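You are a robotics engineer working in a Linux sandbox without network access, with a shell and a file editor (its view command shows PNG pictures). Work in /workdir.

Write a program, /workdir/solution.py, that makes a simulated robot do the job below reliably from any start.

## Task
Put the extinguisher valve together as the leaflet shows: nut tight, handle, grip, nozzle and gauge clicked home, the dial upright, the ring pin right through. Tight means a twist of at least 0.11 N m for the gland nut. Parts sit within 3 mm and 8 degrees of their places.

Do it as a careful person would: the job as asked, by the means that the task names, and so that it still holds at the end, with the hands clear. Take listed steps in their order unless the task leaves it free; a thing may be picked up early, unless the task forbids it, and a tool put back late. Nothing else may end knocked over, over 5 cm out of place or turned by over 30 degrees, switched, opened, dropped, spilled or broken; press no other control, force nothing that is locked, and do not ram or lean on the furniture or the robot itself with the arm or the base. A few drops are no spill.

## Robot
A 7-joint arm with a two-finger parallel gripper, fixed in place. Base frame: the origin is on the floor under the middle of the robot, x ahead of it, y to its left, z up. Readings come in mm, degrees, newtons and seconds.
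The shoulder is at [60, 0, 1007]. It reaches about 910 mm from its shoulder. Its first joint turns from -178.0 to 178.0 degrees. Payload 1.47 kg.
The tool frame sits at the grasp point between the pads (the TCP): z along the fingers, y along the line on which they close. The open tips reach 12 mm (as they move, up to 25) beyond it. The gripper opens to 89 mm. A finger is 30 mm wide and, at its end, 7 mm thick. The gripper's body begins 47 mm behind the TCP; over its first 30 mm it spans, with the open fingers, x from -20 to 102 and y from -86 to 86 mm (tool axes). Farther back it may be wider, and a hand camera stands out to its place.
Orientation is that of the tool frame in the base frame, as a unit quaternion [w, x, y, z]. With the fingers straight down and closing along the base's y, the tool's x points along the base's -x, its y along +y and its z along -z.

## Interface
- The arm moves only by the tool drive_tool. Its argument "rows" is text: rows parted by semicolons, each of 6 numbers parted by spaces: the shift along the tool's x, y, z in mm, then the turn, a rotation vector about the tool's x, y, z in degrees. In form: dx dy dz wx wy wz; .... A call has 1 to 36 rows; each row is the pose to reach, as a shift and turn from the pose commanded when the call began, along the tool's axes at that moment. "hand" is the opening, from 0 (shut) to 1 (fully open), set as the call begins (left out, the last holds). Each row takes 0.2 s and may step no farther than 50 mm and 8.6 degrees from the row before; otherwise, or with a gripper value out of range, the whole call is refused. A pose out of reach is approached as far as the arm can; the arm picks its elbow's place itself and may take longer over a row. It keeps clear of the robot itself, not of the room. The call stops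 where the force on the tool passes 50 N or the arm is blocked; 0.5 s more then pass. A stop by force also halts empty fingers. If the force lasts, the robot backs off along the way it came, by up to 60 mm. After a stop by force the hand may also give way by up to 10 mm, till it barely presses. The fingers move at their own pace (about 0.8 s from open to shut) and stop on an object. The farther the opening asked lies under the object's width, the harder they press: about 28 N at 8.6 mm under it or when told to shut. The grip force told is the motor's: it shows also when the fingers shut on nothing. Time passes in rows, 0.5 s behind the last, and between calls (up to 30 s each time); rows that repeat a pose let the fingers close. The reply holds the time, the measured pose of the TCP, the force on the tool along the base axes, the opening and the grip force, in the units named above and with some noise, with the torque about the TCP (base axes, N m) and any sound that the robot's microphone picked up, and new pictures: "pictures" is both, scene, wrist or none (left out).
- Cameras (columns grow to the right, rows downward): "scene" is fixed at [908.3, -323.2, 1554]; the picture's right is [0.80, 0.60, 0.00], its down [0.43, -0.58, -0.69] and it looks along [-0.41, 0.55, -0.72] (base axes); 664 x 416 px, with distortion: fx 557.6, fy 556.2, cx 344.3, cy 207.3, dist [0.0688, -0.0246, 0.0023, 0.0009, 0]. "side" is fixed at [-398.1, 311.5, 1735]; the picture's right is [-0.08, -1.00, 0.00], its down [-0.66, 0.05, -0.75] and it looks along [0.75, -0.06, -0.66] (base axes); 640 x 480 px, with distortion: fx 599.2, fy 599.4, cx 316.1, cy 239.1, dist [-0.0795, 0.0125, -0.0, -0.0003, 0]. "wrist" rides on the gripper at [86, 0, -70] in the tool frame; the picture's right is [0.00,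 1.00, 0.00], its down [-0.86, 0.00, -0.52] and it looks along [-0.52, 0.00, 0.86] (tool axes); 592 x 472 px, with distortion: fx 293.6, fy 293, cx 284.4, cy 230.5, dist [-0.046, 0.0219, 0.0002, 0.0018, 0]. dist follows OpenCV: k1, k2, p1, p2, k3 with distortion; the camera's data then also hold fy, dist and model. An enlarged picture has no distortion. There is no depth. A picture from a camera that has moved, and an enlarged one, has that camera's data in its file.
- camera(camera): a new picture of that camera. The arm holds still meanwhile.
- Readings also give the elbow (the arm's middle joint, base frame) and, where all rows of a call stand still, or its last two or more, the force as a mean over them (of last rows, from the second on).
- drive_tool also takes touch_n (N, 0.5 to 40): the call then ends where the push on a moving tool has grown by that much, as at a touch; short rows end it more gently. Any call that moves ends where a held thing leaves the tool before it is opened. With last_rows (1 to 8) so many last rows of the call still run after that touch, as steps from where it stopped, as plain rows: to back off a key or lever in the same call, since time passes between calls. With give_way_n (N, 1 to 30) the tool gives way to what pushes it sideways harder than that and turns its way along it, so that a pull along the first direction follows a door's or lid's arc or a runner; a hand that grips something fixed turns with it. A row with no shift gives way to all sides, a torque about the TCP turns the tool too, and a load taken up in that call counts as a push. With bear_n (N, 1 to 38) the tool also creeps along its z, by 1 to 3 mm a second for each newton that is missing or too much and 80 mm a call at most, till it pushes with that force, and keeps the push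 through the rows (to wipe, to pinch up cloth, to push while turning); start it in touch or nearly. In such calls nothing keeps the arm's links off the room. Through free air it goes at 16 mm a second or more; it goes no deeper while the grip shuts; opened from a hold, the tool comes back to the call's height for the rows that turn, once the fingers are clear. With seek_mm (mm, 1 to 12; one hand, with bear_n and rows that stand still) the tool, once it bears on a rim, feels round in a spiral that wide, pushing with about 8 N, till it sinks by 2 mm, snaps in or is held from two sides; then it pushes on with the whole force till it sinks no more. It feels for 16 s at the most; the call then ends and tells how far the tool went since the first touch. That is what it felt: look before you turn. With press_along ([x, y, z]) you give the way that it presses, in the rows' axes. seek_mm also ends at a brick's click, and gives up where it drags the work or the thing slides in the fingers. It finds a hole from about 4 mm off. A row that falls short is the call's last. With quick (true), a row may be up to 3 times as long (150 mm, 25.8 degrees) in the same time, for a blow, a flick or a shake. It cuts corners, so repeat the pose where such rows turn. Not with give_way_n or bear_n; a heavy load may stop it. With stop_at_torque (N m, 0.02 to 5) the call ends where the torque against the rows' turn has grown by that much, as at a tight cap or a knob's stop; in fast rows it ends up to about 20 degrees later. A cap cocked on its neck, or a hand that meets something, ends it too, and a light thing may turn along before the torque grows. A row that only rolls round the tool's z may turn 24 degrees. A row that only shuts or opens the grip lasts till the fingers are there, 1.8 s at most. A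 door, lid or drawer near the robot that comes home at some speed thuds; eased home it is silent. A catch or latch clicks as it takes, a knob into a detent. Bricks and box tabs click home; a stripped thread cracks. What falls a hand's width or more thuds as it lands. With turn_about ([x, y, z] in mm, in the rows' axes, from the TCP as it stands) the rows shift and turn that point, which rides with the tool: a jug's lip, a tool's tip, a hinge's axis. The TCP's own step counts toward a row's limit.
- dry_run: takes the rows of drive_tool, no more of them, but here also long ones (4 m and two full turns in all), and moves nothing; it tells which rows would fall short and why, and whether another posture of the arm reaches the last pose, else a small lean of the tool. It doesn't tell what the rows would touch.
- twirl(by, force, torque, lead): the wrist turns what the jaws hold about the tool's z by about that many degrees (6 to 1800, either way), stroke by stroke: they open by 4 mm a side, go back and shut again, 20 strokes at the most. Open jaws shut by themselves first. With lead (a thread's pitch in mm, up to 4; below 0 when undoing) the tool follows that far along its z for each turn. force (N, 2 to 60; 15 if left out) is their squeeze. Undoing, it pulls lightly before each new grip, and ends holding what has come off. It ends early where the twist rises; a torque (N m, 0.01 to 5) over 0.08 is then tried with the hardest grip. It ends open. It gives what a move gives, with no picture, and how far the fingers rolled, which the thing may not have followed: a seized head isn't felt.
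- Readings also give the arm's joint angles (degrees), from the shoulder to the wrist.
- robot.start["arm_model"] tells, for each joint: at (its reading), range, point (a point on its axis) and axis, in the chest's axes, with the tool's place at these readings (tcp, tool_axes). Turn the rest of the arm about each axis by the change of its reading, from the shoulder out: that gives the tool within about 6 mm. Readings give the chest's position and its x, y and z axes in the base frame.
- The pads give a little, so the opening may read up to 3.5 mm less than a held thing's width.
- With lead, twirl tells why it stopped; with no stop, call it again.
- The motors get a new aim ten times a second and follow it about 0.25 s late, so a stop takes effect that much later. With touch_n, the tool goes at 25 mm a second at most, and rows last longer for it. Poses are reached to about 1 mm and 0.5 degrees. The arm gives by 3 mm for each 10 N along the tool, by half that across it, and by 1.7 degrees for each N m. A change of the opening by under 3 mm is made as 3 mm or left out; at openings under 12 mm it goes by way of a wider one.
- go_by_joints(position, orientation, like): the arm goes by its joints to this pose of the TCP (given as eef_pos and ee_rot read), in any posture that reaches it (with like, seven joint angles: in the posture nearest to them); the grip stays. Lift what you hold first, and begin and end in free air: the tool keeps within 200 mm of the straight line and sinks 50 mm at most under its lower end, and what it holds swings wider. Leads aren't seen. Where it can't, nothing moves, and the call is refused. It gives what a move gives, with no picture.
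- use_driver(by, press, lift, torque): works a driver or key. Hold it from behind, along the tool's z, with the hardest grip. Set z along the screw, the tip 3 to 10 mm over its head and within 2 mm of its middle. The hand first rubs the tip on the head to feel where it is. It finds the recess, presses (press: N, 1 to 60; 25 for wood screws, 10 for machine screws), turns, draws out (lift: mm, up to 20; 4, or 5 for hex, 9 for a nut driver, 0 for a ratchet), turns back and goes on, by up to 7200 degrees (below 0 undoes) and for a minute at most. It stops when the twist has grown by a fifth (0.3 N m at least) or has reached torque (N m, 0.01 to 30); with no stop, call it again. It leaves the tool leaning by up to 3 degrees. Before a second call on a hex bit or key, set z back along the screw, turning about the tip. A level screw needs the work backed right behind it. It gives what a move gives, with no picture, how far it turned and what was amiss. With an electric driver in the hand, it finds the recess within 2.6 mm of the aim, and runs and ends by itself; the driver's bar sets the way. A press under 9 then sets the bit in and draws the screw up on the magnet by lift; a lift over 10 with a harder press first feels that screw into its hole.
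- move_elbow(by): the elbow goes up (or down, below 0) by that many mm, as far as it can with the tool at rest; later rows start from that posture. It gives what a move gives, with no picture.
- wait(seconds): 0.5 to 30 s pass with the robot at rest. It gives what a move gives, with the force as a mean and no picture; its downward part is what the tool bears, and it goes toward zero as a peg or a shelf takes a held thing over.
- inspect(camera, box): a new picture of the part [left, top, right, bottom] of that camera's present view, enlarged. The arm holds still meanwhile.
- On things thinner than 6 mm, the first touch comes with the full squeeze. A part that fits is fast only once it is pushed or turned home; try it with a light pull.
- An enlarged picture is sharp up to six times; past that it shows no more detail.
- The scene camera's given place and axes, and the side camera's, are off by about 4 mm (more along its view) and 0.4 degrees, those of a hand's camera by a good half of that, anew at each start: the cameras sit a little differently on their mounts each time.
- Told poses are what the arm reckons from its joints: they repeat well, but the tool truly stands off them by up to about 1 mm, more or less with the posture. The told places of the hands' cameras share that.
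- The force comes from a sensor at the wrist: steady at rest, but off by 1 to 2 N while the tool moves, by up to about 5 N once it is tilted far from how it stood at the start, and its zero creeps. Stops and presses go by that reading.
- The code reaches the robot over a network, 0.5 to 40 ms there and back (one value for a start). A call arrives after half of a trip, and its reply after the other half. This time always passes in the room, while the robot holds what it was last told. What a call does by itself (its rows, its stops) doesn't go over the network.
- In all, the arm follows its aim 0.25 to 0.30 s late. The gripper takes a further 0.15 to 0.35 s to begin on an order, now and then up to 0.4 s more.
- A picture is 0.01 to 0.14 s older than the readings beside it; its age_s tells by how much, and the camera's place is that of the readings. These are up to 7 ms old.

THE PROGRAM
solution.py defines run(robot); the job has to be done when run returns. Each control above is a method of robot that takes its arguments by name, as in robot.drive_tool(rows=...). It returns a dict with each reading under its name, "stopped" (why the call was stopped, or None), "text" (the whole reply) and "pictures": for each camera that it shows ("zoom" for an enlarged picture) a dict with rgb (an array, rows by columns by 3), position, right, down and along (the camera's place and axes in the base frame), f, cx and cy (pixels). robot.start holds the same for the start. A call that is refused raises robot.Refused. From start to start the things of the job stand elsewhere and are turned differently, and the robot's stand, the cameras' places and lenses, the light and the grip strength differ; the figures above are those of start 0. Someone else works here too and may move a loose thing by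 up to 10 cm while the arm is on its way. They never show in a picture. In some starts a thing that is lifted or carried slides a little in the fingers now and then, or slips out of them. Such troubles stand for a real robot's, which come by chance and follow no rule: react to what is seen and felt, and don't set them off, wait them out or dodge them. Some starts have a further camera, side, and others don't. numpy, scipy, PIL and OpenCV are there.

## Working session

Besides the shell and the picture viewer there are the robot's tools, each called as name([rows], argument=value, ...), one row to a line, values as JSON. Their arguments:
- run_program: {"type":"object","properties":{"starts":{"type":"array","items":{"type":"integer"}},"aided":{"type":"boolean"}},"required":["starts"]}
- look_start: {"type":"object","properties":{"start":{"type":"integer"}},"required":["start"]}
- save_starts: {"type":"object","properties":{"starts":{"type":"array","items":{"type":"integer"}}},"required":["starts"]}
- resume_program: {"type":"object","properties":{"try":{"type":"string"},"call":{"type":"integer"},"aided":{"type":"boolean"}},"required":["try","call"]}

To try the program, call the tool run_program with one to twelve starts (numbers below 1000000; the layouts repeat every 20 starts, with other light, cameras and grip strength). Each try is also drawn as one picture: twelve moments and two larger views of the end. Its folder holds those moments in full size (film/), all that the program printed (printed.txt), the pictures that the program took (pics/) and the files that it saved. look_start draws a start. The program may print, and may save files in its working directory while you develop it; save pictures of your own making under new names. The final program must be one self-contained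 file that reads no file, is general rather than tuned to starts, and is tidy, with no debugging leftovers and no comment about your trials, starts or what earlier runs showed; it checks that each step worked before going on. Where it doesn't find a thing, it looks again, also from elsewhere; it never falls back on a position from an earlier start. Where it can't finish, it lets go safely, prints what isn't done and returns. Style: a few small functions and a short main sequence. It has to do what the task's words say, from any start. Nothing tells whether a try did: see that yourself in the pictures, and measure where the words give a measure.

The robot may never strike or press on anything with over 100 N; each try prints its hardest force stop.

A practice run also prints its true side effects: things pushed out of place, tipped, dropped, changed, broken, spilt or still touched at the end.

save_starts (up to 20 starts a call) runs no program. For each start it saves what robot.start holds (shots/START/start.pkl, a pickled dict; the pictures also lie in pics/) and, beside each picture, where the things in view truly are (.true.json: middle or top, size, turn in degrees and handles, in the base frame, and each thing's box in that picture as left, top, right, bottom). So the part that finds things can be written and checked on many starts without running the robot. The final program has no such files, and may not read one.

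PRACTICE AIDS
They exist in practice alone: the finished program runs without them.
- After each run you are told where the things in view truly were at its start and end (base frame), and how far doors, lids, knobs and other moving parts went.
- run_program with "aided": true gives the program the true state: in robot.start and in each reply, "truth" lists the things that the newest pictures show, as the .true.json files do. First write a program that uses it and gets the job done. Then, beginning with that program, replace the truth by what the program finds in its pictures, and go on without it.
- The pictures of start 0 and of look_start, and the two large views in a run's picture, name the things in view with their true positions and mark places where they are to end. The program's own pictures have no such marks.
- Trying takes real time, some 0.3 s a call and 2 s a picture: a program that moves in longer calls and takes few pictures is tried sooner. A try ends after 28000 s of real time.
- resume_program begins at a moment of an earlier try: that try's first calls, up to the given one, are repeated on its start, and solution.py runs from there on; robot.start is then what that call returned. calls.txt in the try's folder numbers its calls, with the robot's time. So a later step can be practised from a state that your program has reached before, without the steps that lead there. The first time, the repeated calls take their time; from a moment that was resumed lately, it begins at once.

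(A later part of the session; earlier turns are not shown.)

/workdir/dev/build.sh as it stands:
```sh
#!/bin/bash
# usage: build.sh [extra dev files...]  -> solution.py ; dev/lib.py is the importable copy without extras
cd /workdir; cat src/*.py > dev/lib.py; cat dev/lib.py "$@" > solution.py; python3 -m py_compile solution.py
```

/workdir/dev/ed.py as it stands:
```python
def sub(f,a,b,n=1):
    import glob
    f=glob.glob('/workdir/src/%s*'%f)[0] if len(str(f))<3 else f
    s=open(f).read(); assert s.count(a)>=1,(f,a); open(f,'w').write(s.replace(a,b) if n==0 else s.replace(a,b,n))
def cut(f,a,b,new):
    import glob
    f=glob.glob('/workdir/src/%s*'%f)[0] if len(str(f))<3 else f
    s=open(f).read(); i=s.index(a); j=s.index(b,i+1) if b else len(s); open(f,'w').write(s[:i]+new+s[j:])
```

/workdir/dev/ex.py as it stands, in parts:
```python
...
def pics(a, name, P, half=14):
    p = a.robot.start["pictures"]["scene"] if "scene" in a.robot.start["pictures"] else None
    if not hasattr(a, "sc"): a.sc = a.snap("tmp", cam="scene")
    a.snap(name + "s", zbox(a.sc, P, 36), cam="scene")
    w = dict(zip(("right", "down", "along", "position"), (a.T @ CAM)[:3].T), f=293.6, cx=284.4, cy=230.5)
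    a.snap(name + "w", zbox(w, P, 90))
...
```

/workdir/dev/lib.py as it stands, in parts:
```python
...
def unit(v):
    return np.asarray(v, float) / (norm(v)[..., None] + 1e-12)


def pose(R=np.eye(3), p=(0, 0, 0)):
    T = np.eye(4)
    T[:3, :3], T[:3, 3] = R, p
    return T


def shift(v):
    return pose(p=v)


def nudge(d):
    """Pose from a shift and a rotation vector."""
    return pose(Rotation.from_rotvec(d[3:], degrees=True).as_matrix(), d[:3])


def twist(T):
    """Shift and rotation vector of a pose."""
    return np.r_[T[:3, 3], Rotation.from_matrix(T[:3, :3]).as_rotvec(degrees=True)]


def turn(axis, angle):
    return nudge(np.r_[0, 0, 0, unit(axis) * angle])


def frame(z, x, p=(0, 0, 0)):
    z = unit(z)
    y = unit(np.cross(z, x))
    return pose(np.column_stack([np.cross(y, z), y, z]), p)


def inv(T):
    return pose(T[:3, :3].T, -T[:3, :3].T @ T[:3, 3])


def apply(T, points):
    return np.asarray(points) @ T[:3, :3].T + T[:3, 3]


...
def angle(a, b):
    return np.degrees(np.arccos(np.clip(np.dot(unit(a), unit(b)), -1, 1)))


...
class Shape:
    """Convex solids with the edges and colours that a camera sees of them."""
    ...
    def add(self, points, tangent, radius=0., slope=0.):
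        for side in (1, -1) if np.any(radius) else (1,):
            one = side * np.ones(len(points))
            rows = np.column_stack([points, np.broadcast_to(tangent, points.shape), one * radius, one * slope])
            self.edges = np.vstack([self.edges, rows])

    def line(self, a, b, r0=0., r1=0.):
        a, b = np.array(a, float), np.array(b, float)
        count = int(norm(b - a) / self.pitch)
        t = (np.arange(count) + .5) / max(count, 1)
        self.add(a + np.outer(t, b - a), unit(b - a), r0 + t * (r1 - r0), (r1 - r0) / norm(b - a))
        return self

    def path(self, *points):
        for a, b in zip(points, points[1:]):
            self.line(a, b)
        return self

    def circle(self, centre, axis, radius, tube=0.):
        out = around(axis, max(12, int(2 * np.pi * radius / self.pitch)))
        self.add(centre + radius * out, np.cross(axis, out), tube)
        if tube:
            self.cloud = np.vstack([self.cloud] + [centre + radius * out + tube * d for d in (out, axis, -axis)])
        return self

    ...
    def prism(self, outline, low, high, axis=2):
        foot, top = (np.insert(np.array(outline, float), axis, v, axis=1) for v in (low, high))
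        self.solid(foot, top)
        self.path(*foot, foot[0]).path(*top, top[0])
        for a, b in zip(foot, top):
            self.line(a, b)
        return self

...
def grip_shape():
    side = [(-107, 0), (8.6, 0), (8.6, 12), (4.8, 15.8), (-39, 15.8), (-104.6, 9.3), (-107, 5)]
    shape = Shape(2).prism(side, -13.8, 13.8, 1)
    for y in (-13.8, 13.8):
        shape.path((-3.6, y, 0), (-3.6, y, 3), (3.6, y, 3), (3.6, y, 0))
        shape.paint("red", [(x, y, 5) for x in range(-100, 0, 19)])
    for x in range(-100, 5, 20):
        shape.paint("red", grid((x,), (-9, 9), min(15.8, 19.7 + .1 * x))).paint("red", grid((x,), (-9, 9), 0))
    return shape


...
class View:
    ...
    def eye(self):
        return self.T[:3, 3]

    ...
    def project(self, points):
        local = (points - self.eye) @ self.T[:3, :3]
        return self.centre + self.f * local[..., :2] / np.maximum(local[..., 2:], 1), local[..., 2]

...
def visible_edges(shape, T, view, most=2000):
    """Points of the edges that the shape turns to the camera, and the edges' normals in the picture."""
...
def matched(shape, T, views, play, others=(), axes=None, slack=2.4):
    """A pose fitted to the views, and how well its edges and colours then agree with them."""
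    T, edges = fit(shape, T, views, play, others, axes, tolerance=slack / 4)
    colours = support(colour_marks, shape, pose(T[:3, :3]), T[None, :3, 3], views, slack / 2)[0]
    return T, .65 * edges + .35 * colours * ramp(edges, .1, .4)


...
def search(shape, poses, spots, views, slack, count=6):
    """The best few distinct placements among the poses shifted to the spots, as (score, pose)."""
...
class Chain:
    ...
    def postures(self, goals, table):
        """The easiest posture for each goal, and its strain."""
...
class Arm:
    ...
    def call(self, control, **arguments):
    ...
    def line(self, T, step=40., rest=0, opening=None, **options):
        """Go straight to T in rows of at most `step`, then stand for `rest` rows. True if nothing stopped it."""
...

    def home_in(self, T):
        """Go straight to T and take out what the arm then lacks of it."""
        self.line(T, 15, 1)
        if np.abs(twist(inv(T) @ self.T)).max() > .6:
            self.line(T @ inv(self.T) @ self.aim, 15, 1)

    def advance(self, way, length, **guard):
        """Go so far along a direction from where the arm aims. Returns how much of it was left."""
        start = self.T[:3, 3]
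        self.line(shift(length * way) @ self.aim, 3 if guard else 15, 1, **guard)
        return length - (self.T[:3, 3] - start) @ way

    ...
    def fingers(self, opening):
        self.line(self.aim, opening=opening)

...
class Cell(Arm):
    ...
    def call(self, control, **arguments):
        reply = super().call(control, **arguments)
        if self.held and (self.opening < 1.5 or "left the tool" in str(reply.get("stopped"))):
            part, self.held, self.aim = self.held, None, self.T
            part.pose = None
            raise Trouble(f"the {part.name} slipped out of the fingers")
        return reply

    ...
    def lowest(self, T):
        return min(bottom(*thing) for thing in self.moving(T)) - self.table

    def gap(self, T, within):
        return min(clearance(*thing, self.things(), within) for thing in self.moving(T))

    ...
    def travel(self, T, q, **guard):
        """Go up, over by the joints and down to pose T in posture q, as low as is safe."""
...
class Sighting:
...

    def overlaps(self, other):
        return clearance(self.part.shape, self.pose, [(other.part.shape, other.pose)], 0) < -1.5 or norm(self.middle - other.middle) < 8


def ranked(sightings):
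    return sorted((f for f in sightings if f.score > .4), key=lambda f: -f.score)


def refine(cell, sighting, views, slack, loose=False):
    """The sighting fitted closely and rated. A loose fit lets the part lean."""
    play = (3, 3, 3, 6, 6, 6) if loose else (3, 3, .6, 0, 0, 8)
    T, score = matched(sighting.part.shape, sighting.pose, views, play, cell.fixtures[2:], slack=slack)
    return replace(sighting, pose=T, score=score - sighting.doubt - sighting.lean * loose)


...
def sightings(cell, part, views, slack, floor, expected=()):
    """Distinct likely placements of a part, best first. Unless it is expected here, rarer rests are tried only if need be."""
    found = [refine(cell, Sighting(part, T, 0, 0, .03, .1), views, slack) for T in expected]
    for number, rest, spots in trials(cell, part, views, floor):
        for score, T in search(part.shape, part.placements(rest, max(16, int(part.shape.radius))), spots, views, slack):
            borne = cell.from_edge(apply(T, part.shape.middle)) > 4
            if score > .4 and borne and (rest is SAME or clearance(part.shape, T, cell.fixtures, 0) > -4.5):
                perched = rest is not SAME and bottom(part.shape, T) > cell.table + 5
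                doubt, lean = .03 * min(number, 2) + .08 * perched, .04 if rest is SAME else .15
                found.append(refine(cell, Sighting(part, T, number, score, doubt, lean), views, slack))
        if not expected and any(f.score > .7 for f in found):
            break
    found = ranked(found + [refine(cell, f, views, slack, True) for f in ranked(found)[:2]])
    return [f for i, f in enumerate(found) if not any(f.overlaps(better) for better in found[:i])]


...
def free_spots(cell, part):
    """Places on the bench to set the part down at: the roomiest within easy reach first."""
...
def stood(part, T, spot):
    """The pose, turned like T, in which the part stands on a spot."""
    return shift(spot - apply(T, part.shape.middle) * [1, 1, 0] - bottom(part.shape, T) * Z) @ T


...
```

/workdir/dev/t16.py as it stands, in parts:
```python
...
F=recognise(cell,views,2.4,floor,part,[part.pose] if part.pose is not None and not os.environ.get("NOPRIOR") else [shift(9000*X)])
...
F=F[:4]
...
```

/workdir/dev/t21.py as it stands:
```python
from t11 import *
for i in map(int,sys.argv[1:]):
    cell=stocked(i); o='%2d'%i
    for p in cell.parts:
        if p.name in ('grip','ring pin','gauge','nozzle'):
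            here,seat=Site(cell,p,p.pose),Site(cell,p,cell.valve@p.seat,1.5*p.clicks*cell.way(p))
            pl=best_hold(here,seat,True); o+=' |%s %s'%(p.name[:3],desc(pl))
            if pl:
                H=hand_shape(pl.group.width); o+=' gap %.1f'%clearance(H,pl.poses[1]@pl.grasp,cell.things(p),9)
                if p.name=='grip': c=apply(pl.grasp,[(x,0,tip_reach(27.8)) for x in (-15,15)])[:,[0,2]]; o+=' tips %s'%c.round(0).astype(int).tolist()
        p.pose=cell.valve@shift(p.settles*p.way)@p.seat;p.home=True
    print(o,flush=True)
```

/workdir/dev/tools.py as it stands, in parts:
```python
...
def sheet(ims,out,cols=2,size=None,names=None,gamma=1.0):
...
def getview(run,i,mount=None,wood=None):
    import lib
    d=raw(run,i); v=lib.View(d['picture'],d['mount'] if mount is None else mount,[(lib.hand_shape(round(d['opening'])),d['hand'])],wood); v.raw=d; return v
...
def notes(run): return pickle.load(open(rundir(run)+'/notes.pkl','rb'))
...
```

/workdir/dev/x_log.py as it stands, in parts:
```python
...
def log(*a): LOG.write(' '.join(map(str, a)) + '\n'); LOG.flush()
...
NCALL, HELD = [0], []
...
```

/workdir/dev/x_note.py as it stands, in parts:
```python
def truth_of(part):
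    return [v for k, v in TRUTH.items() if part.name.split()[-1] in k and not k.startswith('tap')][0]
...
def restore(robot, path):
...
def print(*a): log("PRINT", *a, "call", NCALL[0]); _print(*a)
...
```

```bash
cd /workdir; cat > dev/e16.py <<'EOF'

def run(robot):
    cell = restore(robot, "/workdir/runs/031_start11/c_262.pkl")
    V = cell.valve; rng = np.random.default_rng(0); out = []
    def err(tag, goal):
        e = np.r_[(cell.T[:3, 3] - goal[:3, 3]) @ V[:3, :3], twist(inv(goal) @ cell.T)[3:]]
        out.append((tag, e, cell.q)); log("ERR", tag, e.round(2))
    def rows(poses):
        cell.call("drive_tool", rows=";".join(" ".join(f"{v:.3f}" for v in twist(inv(cell.aim) @ T)) for T in poses)); cell.aim = poses[-1]
    for R in (turn(X, 180) @ turn(Z, 180), frame([0, 1, -.2], Z)):
        base = V @ shift([0, -40, 240]) @ R
        q, s = cell.chain.postures([base], cell.table); cell.travel(base, q[0]); cell.line(base, rest=1); err("arrive", base)
        for d in (.5, 1, 1.5, 2, 3, 2, 1, 0, -1, -2, 0):
            T = shift(d * V[:3, 1] if R[2, 2] < -.9 else d * V[:3, 0]) @ base; cell.line(T, rest=1); err("y%g" % d, T)
        for k in range(5):
            T = shift(rng.normal(size=3) * 6) @ base
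            cell.line(T, 15, 1); err("plain", T)
            cell.call("wait", seconds=2); err("wait", T)
            cell.line(T @ inv(cell.T) @ cell.aim, 15, 1); err("corr1", T)
            cell.line(T @ inv(cell.T) @ cell.aim, 15, 1); err("corr2", T)
            cell.line(shift(8 * T[:3, 2]) @ cell.aim, 3, 1); err("advance", shift(8 * T[:3, 2]) @ T)
            d = np.r_[unit(rng.normal(size=3)), .4 * unit(rng.normal(size=3))]
            rows([T @ nudge(a * d) for a in (4, -3, 2, -1.3, .8, -.4, 0, 0)]); err("dither", T)
    pickle.dump(out, open("out.pkl", "wb"))
EOF
bash dev/build.sh dev/x_log.py dev/x_note.py dev/e16.py
```

```text
(no output)
```

resume_program(try="031_start11", call=262, aided=true)

```text
start 11: the program ran to its end; ended at 682 s after 89 calls; force stops 0; side effects: none; picture: runs/032_start11/film.png
truly, at the start (base frame, mm): valve spring middle [520.0, 323.0, 762.0], turned -112.0 degrees; valve stem middle [434.0, 205.0, 772.0], turned -11.0 degrees; ring pin middle [536.0, 198.0, 791.0], turned -45.0 degrees; gland nut middle [302.0, 182.0, 758.0], turned -157.0 degrees; carrying handle middle [317.0, 426.0, 769.0], turned 70.0 degrees; squeeze grip middle [247.0, 303.0, 758.0], turned 132.0 degrees; pressure gauge middle [585.0, 231.0, 762.0], turned -47.0 degrees; nozzle middle [549.0, 47.0, 759.0], turned -92.0 degrees; leaflet middle [656.0, 439.0, 883.0], turned -31.0 degrees
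truly, at the end (base frame, mm): valve spring middle [404.0, 284.0, 826.0], turned -95.0 degrees; valve stem middle [405.0, 284.0, 851.0], turned -145.0 degrees; ring pin middle [536.0, 198.0, 791.0], turned -45.0 degrees; gland nut middle [404.0, 284.0, 848.0], turned -149.0 degrees; carrying handle middle [381.0, 307.0, 855.0], turned -45.0 degrees; squeeze grip middle [247.0, 303.0, 758.0], turned 132.0 degrees; pressure gauge middle [585.0, 231.0, 762.0], turned -47.0 degrees; nozzle middle [549.0, 47.0, 759.0], turned -92.0 degrees; valve parts holder middle [514.0, 132.0, 762.0], turned -45.0 degrees; leaflet middle [656.0, 439.0, 883.0], turned -31.0 degrees; tap bonnet middle [645.0, 16.0, 759.0], turned 135.0 degrees; tap bonnet middle [694.0, 65.0, 759.0], turned 135.0 degrees
```

```bash
cd /workdir; grep ERR runs/032_start11/log.txt | sed 's/ERR //; s/  */ /g' | awk '{printf "%s | ", $0; if (NR%2==0) print ""}' | cut -c1-150
```

```text
arrive [-0.18 0.12 0.73 -0.17 0.19 0.12] | y0.5 [-0.18 -0.38 0.63 -0.02 0.26 0.12] | 
y1 [-0.18 -0.88 0.63 -0.02 0.26 0.12] | y1.5 [-0.25 0.1 0.53 -0.02 0.26 0.12] | 
y2 [-0.25 -0.4 0.53 -0.02 0.26 0.12] | y3 [-0.39 -0.12 0.53 -0.02 0.26 0.12] | 
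y2 [-0.25 -0.54 0.53 -0.02 0.26 0.12] | y1 [-0.25 0.46 0.53 -0.02 0.26 0.12] | 
y0 [-0.33 -0.02 0.53 -0.02 0.26 0.12] | y-1 [-0.12 -0.37 0.53 -0.02 0.26 0.12] | 
y-2 [-1.04 -0.28 0.63 -0.02 0.26 0.12] | y0 [-0.04 0.26 0.33 -0.02 0.26 0.12] | 
plain [-0.43 -0.14 0.09 0.17 -0.19 0.12] | wait [-0.43 0. 0.09 0.17 -0.19 0.12] | 
corr1 [-0.36 -0.07 0.19 -0.06 0.15 0.12] | corr2 [ 1.05 -0.21 -0.01 -0.06 0.15 0.12] | 
advance [ 0.77 -0.35 -0.21 -0.06 0.15 0.12] | dither [-0.36 0.07 -0.01 0.17 -0.19 -0.24] | 
plain [ 0.07 0.28 0.18 0.17 -0.19 -0.24] | wait [-0.85 -0.21 0.08 0.17 -0.19 -0.24] | 
corr1 [ 0.77 -0. 0.18 -0.17 0.19 0.33] | corr2 [-0.07 0.56 0.18 0.17 -0.19 -0.24] | 
advance [-0.57 -0.21 -0.22 0.17 -0.19 -0.24] | dither [-0.01 -0.21 0.18 0.1 -0.04 0.12] | 
plain [-0.12 0.1 0.1 0.1 -0.04 0.12] | wait [ 0.02 -0.04 0.2 0.1 -0.04 0.12] | 
corr1 [ 0.02 -0.04 0.2 0.1 -0.04 0.12] | corr2 [ 0.02 -0.04 0.2 0.1 -0.04 0.12] | 
advance [-0.19 0.31 -0.6 0.1 -0.04 0.12] | dither [ 0.02 0.38 0.3 -0. -0. -0.03] | 
plain [-0.48 -0.11 0.11 -0. -0. -0.03] | wait [-0.48 0.03 0.21 -0. -0. -0.03] | 
corr1 [ 0.3 -0.61 0.41 -0. -0. -0.03] | corr2 [ 0.23 0.74 -0.69 -0. -0. -0.03] | 
advance [ 0.09 0.45 -0.09 -0. -0. -0.03] | dither [-0.41 0.24 0.41 0.17 -0.19 0.12] | 
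plain [-0.43 0.54 0.02 0.17 -0.19 0.12] | wait [-0.36 0.47 -0.18 0.17 -0.19 0.12] | 
corr1 [ 0.62 -0.66 0.02 -0.21 0.09 0.12] | corr2 [-0.36 0.19 0.12 0.23 -0.34 -0.39] | 
advance [-0.22 0.47 0.32 0.17 -0.19 -0.39] | dither [-0.36 0.47 0.02 0.12 -0.3 -0.03] | 
arrive [ 0.17 0.75 0.03 0.03 -0.01 0.05] | y0.5 [-0.26 0.82 0.03 0.03 -0.01 0.05] | 
y1 [ 0.09 0.25 -0.07 0.03 -0.01 0.05] | y1.5 [-0.48 0.33 -0.07 0.03 -0.01 0.05] | 
y2 [-0.34 0.96 0.03 -0.05 -0.04 -0.02] | y3 [ 0.07 0.81 -0.07 -0.08 -0.11 0.02] | 
y2 [-0.41 0.75 0.23 -0.05 -0.04 -0.02] | y1 [-0.05 -0.17 0.13 0.03 -0.01 0.05] | 
y0 [ 0.17 0.75 0.03 -0.05 -0.04 -0.02] | y-1 [-0.45 0.55 0.03 0.03 -0.01 0.05] | 
y-2 [-0.94 0.48 0.03 0.03 -0.01 0.05] | y0 [ 0.38 0.54 0.13 -0.05 -0.04 -0.02] | 
plain [-0.02 0.5 0.47 -0.05 -0.04 -0.02] | wait [ 0.12 0.49 0.37 -0.08 -0.11 0.02] | 
corr1 [ 0.12 0.49 0.37 -0.08 -0.11 0.02] | corr2 [-0.52 -0.42 -0.73 -0.08 -0.11 0.02] | 
advance [-0.21 -0.49 -0.56 -0.08 -0.11 0.02] | dither [-0.37 0.43 -0.13 0.09 0.11 -0.09] | 
plain [-0.25 0.37 0.25 0.1 -0.04 -0.03] | wait [-0.18 0.58 0.45 0.09 0.11 -0.09] | 
corr1 [-0.4 -0.19 -0.35 0.12 -0.27 0.24] | corr2 [ 0.17 -0.05 0.15 0.09 0.11 -0.09] | 
advance [ 0.62 0.02 0.22 0.09 0.11 -0.09] | dither [ 0.03 0.51 0.65 0.21 -0.08 0.06] | 
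plain [-0.29 0.9 0.18 0.06 -0.09 0.08] | wait [-0.43 0.76 -0.02 0.04 -0.16 0.11] | 
corr1 [ 0.7 -0.1 -0.02 0.21 -0.08 0.06] | corr2 [ 0.06 -0.02 0.28 0.05 0.34 -0.18] | 
advance [-0.19 -0.23 -0.35 0.05 0.34 -0.18] | dither [ 0.42 0.47 0.48 0.02 -0.07 -0.1 ] | 
plain [ 0.01 0.32 0.7 0.02 -0.07 -0.1 ] | wait [-0.06 0.39 0.6 0.02 -0.07 -0.1 ] | 
corr1 [ 0.15 0.74 -0.3 -0.16 -0.14 -0.05] | corr2 [-0.14 -0.67 -0.4 0.05 0.26 0.28] | 
advance [-0.04 -0.39 -0.04 0.02 0.35 0.26] | dither [0.5 0.53 0.5 0.05 0.05 0.2 ] | 
plain [-0.02 0.09 -0.43 0.11 0.02 0.12] | wait [ 0.12 0.09 -0.33 0.11 0.02 0.12] | 
corr1 [-0.02 0.23 0.57 0.11 0.02 0.12] | corr2 [-0.02 0.23 -0.53 -0.04 -0.4 -0.23] | 
advance [ 0.01 -0.12 0.44 -0.07 -0.46 -0.19] | dither [-0.09 0.45 0.07 0.18 -0. 0.03] | 
```

```bash
cd /workdir; bash dev/build.sh dev/x_log.py dev/x_note.py; cat >> dev/t16.py <<'EOF'
if os.environ.get('ALL'):
    for T in [part.pose]+[f.pose for f in F[:1]]:
        print('start tilt %.1f'%angle(T[:3,2],Z),(apply(T,part.shape.middle)-middle).round(1))
        for play in ((3, 3, .6, 0, 0, 8),(3, 3, 3, 6, 6, 6)):
            U,s=matched(part.shape,T,views,play,cell.fixtures[2:]); print(play,'%.2f'%s,'tilt %.1f'%angle(U[:3,2],Z),(apply(U,part.shape.middle)-middle).round(1))
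EOF
ALL=1 V=1 dev/py dev/t16.py 31 11 327 74 4 | cut -c1-250
```

```text
{'name': 'squeeze grip', 'centre': [304.0, 467.0, 758.0], 'size': [116.0, 28.0, 16.0], 'yaw': 70.0, 'tilt': 0, 'foot_top_z': [750.0, 766.0]}
rest 0 571 [('0.85', [-1.0, -1.0, -0.0], np.float64(0.0)), ('0.60', [5.0, 14.0, -0.0], np.float64(0.0)), ('0.48', [10.0, 31.0, -0.0], np.float64(0.0)), ('0.37', [-12.0, 11.0, -0.0], np.float64(0.0))]
rest 1 677 [('0.65', [-4.0, -4.0, 6.0], np.float64(0.0)), ('0.48', [6.0, 12.0, 6.0], np.float64(0.0)), ('0.36', [-9.0, -20.0, 6.0], np.float64(0.0)), ('0.36', [11.0, -17.0, 6.0], np.float64(0.0))]
rest 2 677 [('0.65', [-1.0, -8.0, 6.0], np.float64(0.0)), ('0.49', [4.0, 10.0, 6.0], np.float64(0.0))]
rest 3 630 [('0.71', [-1.0, -3.0, 5.0], np.float64(0.0)), ('0.57', [5.0, 13.0, 5.0], np.float64(0.0)), ('0.36', [-16.0, -5.0, 5.0], np.float64(0.0)), ('0.35', [11.0, 28.0, 5.0], np.float64(0.0)), ('0.33', [15.0, -2.0, 5.0], np.float64(0.0))]
grip 0 0.64 [ 0.  -0.2 -0.3] tilt 4.4
start tilt 0.0 [ 0.4  0.5 -0. ]
(3, 3, 0.6, 0, 0, 8) 0.64 tilt 0.0 [ 0.2  0.  -0. ]
(3, 3, 3, 6, 6, 6) 0.80 tilt 4.3 [ 0.1 -0.1 -0.3]
start tilt 4.4 [ 0.  -0.2 -0.3]
(3, 3, 0.6, 0, 0, 8) 0.80 tilt 4.4 [-0.5  0.2 -0.4]
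(3, 3, 3, 6, 6, 6) 0.84 tilt 5.6 [-0.3  0.2 -1.2]
```

View /workdir/v/a.png

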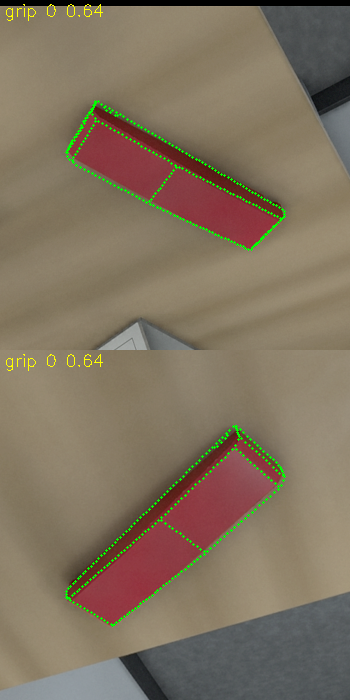

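```bash
cd /workdir; cat > dev/t29.py <<'EOF'
"""collect close pictures of a part that lies loose (from examine), with fitted poses"""
from tools import *
from lib import *
import re,glob,pickle
def pairs(name,runs):
    for d in sorted(g for r in runs for g in glob.glob('/workdir/runs/%03d_start*'%r)):
        m=re.search(r'(\d+)_start(\d+)',d); r=(int(m[1]),int(m[2])); pics=[]; N=notes(r)
        for line in open(d+'/log.txt'):
            m=re.search(r'\[picture (\d+)\]',line)
            if m: pics.append(int(m[1]))
            if line.startswith('PLAN '+name):
                n=[n for n in N if n['what']=='pregrasp' and n['pic']==pics[-1]+1]
                if n: yield r,pics[-2:],n[0]
if __name__=='__main__':
    ims=[];G=grip_shape()
    for r,p,n in list(pairs('grip',[31]))[:3]:
        vs=[getview(r,k,None,n['wood']) for k in p]
        T=n['before']; T=shift(apply(T,G.middle))@frame(Z,T[:3,0])@shift(-G.middle)
        T,s=matched(G,T,vs,(3,3,.6,0,0,8)); print(r,p,s)
        for v in vs:
            for c in ((-5,0,8),(-95,0,5)):
                B=Shape(); B.cloud=np.array(c)+22*np.vstack([np.eye(3),-np.eye(3)])
                uv=v.project(apply(T,np.array(c,float)))[0];k=4;size=330
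                im=cv2.warpAffine(v.rgb,np.array([[k,0,size/2-k*uv[0]],[0,k,size/2-k*uv[1]]]),(size,size),flags=cv2.INTER_CUBIC);im=(255*(im/255.)**.7).astype(np.uint8)
                q,_=visible_edges(G,T,v)
                for a,b in (v.project(q)[0]-uv)*k+size/2: cv2.circle(im,(int(round(a)),int(round(b))),1,(0,255,0),-1)
                ims.append(im)
    sheet(ims,'v/a.png',4)
EOF
dev/py dev/t29.py
```

```text
(31, 10) [54, 55] 0.8507774410576656
(31, 11) [68, 69] 0.6745169005403118
(31, 11) [74, 75] 0.6363913184381536
```

View /workdir/v/a.png

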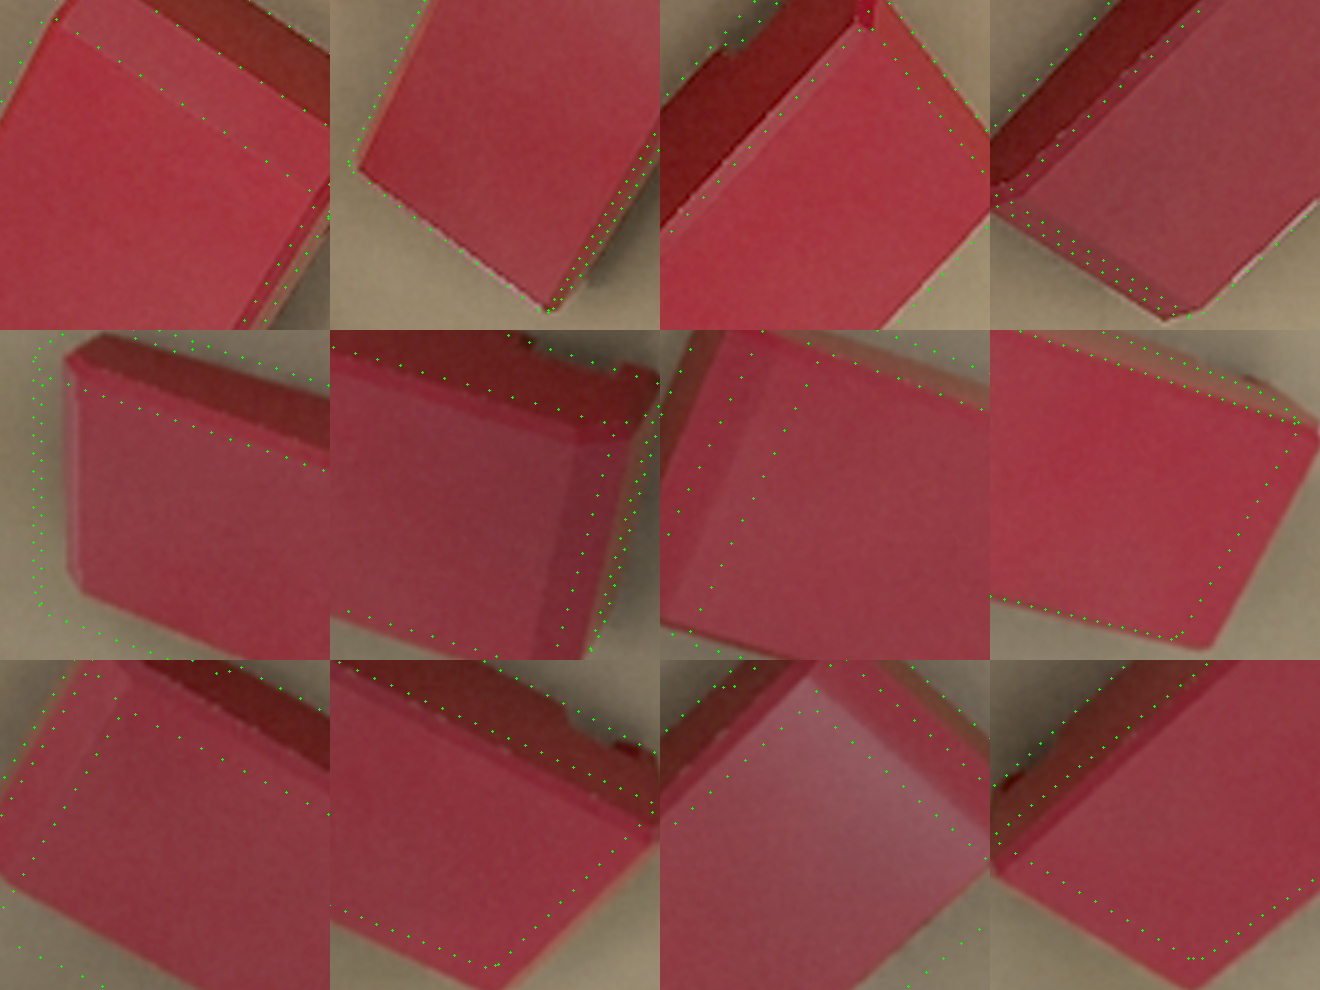

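```bash
cd /workdir; cat > /tmp/e1.py <<'EOF'
from ed import *
sub(7, '''    def overlaps(self, other):''', '''    def about_turned(self):
        return replace(self, pose=shift(self.middle) @ turn(Z, 180) @ shift(-self.middle) @ self.pose)

    def overlaps(self, other):''')
sub(7, '''    found = ranked(found + [refine(cell, f, views, slack, True) for f in ranked(found)[:2]])
''', '''    found = ranked(found + [refine(cell, f.about_turned(), views, slack) for f in ranked(found)[:3]])
    found = ranked(found + [refine(cell, f, views, slack, True) for f in found[:2]])
''')
cut(4, '    def home_in(self, T):', '    def advance(self', '''    def home_in(self, T):
        """Go straight to T and take out half of what the arm then lacks of it; the rest is scatter."""
        self.line(T, 15, 1)
        lack = twist(inv(self.T) @ T)
        if np.abs(lack).max() > .5:
            self.line(self.aim @ nudge(lack / 2), 15, 1)

''')
EOF
dev/py /tmp/e1.py; bash dev/build.sh dev/x_log.py dev/x_note.py; for a in "31 11 327 74 4" "31 11 262 68 4"; do dev/py dev/t16.py $a | tail -n +2 | head -3; done
cat > /tmp/s.py <<'EOF'
from t29 import *
G=grip_shape()
for r,p,n in pairs('grip',[24,27,30,31]):
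    vs=[getview(r,k,None,n['wood']) for k in p]; T=n['before']
    if T[2,2]<.9: continue
    m=shift(apply(T,G.middle)); T=m@frame(Z,T[:3,0])@shift(-G.middle)
    print(r,*['%.2f/%.2f'%(matched(G,U,vs,(3,3,.6,0,0,8))[1],matched(G,U,vs,(3,3,3,6,6,6))[1]) for U in (T,m@turn(Z,180)@inv(m)@T)],end=' | ')
EOF
dev/py /tmp/s.py
```

```text
grip 0 0.81 [-0.7 -0.1 -0.3] tilt 0.0
grip 0 0.83 [-1.  -0.9 -0.2] tilt 0.0
(24, 0) 0.82/0.83 0.68/0.70 | (24, 13) 0.83/0.87 0.69/0.69 | (24, 18) 0.82/0.84 0.67/0.76 | (24, 2) 0.85/0.82 0.68/0.76 | (24, 5) 0.90/0.90 0.69/0.70 | (27, 1) 0.83/0.82 0.67/0.73 | (27, 1) 0.80/0.81 0.69/0.72 | (27, 1) 0.79/0.81 0.68/0.70 | (27, 1) 0.78/0.85 0.70/0.71 | (27, 1) 0.79/0.83 0.69/0.69 | (27, 1) 0.78/0.81 0.67/0.70 | (27, 1) 0.80/0.79 0.69/0.70 | (27, 1) 0.77/0.83 0.70/0.77 | (27, 1) 0.79/0.79 0.70/0.73 | (27, 1) 0.80/0.80 0.70/0.80 | (27, 1) 0.79/0.81 0.69/0.81 | (27, 1) 0.79/0.81 0.70/0.80 | (27, 1) 0.76/0.81 0.70/0.80 | (27, 1) 0.79/0.82 0.69/0.79 | (27, 1) 0.80/0.81 0.69/0.80 | (27, 12) 0.85/0.88 0.67/0.77 | (27, 12) 0.85/0.88 0.67/0.72 | (27, 13) 0.76/0.83 0.68/0.66 | (27, 13) 0.75/0.87 0.60/0.69 | (27, 13) 0.90/0.90 0.64/0.66 | (27, 13) 0.91/0.92 0.66/0.69 | (27, 14) 0.90/0.87 0.67/0.78 | (27, 14) 0.89/0.87 0.67/0.79 | (27, 18) 0.80/0.83 0.67/0.73 | (27, 18) 0.81/0.86 0.68/0.68 | (27, 18) 0.77/0.83 0.68/0.70 | (27, 18) 0.79/0.85 0.66/0.69 | (27, 18) 0.77/0.83 0.68/0.68 | (27, 18) 0.82/0.80 0.71/0.78 | (27, 18) 0.85/0.83 0.69/0.74 | (27, 7) 0.83/0.88 0.73/0.76 | (27, 7) 0.83/0.86 0.73/0.72 | (30, 12) 0.75/0.85 0.66/0.75 | (30, 13) 0.76/0.80 0.64/0.73 | (30, 14) 0.89/0.86 0.67/0.78 | (30, 18) 0.80/0.86 0.67/0.70 | (31, 10) 0.85/0.87 0.72/0.72 | (31, 11) 0.67/0.74 0.83/0.84 | (31, 11) 0.64/0.79 0.80/0.79 | (31, 11) 0.79/0.79 0.63/0.79 | (31, 4) 0.84/0.85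 0.65/0.78 | (31, 4) 0.89/0.85 0.69/0.79 | (31, 6) 0.78/0.86 0.71/0.85 | (31, 8) 0.81/0.79 0.66/0.68 | (31, 9) 0.84/0.85 0.70/0.71 | 
```

```bash
cd /workdir; cat > /tmp/s.py <<'EOF'
from t29 import *
from scipy.optimize import minimize
G=grip_shape(); D=[]; seen=set()
for r,p,n in pairs('grip',[24,27,30,31]):
    T=n['before']
    if T[2,2]<.9 or r in seen: continue
    seen.add(r); vs=[getview(r,k,None,n['wood']) for k in p]
    m=shift(apply(T,G.middle)); T=m@frame(Z,T[:3,0])@shift(-G.middle)
    c=sorted((matched(G,U,vs,(3,3,.6,0,0,8)) for U in (T,m@turn(Z,180)@inv(m)@T)),key=lambda x:-x[1])
    D.append((vs,c[0][0],c[1][0]))
def model(w=13.9,c=1.3,x0=-107,x1=8.6,h=15.9,kink=-39,ht=9.3,cf=3.8,ct=2,both=True):
    side=[(x0,0),(x1,0),(x1,h-cf),(x1-cf,h),(kink,h),(x0+ct,ht),(x0,ht-ct)]
    low=[(x0+.01,0),(x1-c,0),(x1-c,h-cf-c/2),(x1-cf-c/2,h-c),(kink,h-c),(x0+ct+.5,ht-c),(x0+.01,ht-ct-c/2)]
    S=Shape(2).prism(side,-w+c,w-c,1).prism(low,-w,w,1)
    S.edges=S.edges[:0]
    for k in (1,-1):
        if both: S.path(*[(x,k*(w-c),z) for x,z in side[2:]])
        S.path(*[(x,k*w,z) for x,z in low+low[:1]])
        S.path((-3.6,k*w,0),(-3.6,k*w,3),(3.6,k*w,3),(3.6,k*w,0))
    for i in (0,1,2,3,5,6): S.line((side[i][0],-w+c,side[i][1]),(side[i][0],w-c,side[i][1]))
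    S.painted,S.colours=G.painted,G.colours
    return S
def ev(S):
    a=np.array([[matched(S,U,vs,(3,3,.6,0,0,8))[1] for U in (T,F)] for vs,T,F in D]); d=a[:,0]-a[:,1]
    return 'right %.3f min %.2f margin %.3f min %.2f'%(a[:,0].mean(),a[:,0].min(),d.mean(),d.min())
print(len(D),'now',ev(G))
for k in [{},dict(both=False),dict(c=1),dict(c=1.6),dict(w=14.1),dict(h=16.2),dict(ht=8.6),dict(ht=10),dict(cf=4.5),dict(cf=3.2),dict(x1=9),dict(x0=-106.5),dict(kink=-45),dict(kink=-33),dict(ct=1.3),dict(ct=2.8)]: print(k,ev(model(**k)),flush=True)
EOF
dev/py /tmp/s.py
```

```text
21 now right 0.826 min 0.75 margin 0.144 min 0.07
{} right 0.920 min 0.87 margin 0.275 min 0.16
{'both': False} right 0.926 min 0.88 margin 0.245 min 0.19
{'c': 1} right 0.914 min 0.84 margin 0.260 min 0.16
{'c': 1.6} right 0.886 min 0.85 margin 0.247 min 0.16
{'w': 14.1} right 0.900 min 0.86 margin 0.249 min 0.18
{'h': 16.2} right 0.902 min 0.85 margin 0.260 min 0.15
{'ht': 8.6} right 0.926 min 0.88 margin 0.288 min 0.22
{'ht': 10} right 0.891 min 0.83 margin 0.239 min 0.14
{'cf': 4.5} right 0.918 min 0.88 margin 0.273 min 0.18
{'cf': 3.2} right 0.909 min 0.85 margin 0.265 min 0.15
{'x1': 9} right 0.916 min 0.87 margin 0.274 min 0.17
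{'x0': -106.5} right 0.921 min 0.88 margin 0.276 min 0.18
{'kink': -45} right 0.906 min 0.85 margin 0.262 min 0.17
{'kink': -33} right 0.924 min 0.88 margin 0.281 min 0.20
{'ct': 1.3} right 0.916 min 0.85 margin 0.270 min 0.14
{'ct': 2.8} right 0.932 min 0.88 margin 0.286 min 0.20
```

```bash
cd /workdir; cat > /tmp/e1.py <<'EOF'
from ed import *
cut(2, '    side = [(-107, 0), (8.6, 0)', '        shape.path((-3.6', '''    core = [(-106.8, 0), (8.6, 0), (8.6, 12), (4.7, 15.9), (-35, 15.9), (-104.2, 8.8), (-106.8, 6.2)]
    flank = [(-105.5, 0), (7.3, 0), (7.3, 11.4), (4.1, 14.6), (-35, 14.6), (-103.6, 7.5), (-105.5, 5.6)]
    shape = Shape(2).prism(core, -12.6, 12.6, 1).prism(flank, -13.9, 13.9, 1)
    for y in (-13.9, 13.9):
''')
EOF
dev/py /tmp/e1.py; bash dev/build.sh dev/x_log.py dev/x_note.py; sed -i 's/^for k in \[{},.*$//' /tmp/s.py; dev/py /tmp/s.py; dev/py dev/t21.py 11 4 2>&1 | cut -c1-200 | head -12
```

```text
21 now right 0.912 min 0.87 margin 0.276 min 0.20
11 |gri 3.7(5,0) gap 4.5 tips [[-5, 11], [-35, 11]] |rin 4.6(43,89) gap 3.2 |gau 4.0(38,80) gap 5.6 |noz 3.2(41,60) gap 9.0
 4 |gri 2.6(0,0) gap 4.5 tips [[-35, 11], [-5, 11]] |rin 2.9(14,89) gap 8.2 |gau 3.3(44,79) gap 5.7 |noz 2.8(40,46) gap 7.4
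```

```bash
cd /workdir; cat > dev/x_drop.py <<'EOF'
_take, DROPPED = take, set()
def take(cell, part):
    _take(cell, part)
    if part.name in DROPPED: return
    DROPPED.add(part.name)
    rng = np.random.default_rng(int(abs(cell.valve[0, 3]) * 100) + len(DROPPED))
    spot = free_spots(cell, part)[0]
    Us = [stood(part, pose(Rotation.random(random_state=rng).as_matrix()), spot + 30 * Z) for _ in range(120)]
    hands = [U @ inv(cell.in_hand) for U in Us]
    q, s = cell.chain.postures(hands, cell.table)
    ok = [i for i in range(120) if s[i] < 3 and cell.lowest(hands[i]) > 20 and cell.gap(hands[i], 20) >= 15]
    if not ok: return
    cell.travel(hands[ok[0]], q[ok[0]]); cell.fingers(min(88, cell.opening + 25)); cell.advance(Z, 90)
    t = truth_of(part); log("DROPPED", part.name, t["centre"], t.get("tilt"), "call", NCALL[0]); cell.fingers(0)
EOF
bash dev/build.sh dev/x_log.py dev/x_note.py dev/x_drop.py; cat dev/odd.py; dev/py dev/mock.py 15 17 2>&1 | tail -3
```

```text
"""odd.py RUN [START..]: the unusual lines of a run's logs"""
import sys,re,glob
run=int(sys.argv[1])
for d in sorted(glob.glob('/workdir/runs/%03d_start*'%run),key=lambda d:int(d.split('start')[1])):
    if sys.argv[2:] and d.split('start')[1] not in sys.argv[2:]: continue
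    print('==',d.split('/')[-1]); last=None; seen={}
    for l in open(d+'/log.txt'):
        l=re.sub(r' +',' ',l.rstrip()) if not re.match(r'    \d',l) else ('HEARD '+re.sub(r' +',' ',l.strip())[:20]+' '+' '.join(re.findall('pop|thud|crack|knock|bang',l)) if re.search('pop|thud|crack|knock|bang',l) else '')
        l=l.replace('[ ','[').replace(' ]',']').strip()
        show=l.startswith(('PRINT','END','CRASH','REFUSED','HEARD','tips','DRAG')) or 'Error' in l
        m=re.match(r'(pregrasp|inhand|final) (\w+) p\d+ ([\d.]+) moved \[(.*?)\] turn \[(.*?)\](?: err \[(.*?)\] tilt (\d+)/(\d+))?',l)
        if m:
            v=[[abs(float(x)) for x in (g or '0').split()] for g in m.groups()[3:6]]
            show=float(m[3])<.55 or max(v[0])>1.8 or max(v[1])>3.5 or max(v[2])>2.3 or (m[7] and abs(int(m[7])-int(m[8]))>3.5)
        if l.startswith('left'): show=float(l.split()[1])>3; l+=' '+last
        if l.startswith('PLAN'): last=l.split(' rest')[0].split()[-1]; show='STOPOVER' in l and last!='handle' or float(re.search(r'(SEAT|STOPOVER) ([\d.]+)',l)[2])>7
        key=re.sub(r'[-\d. ]','',l)
        if show:
            seen[key]=seen.get(key,0)+1
            if seen[key]<=2: print(' ',l.replace('; trying again','')[:150])
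15 11111111 262 calls 27s
17 11111111 258 calls 26s
```

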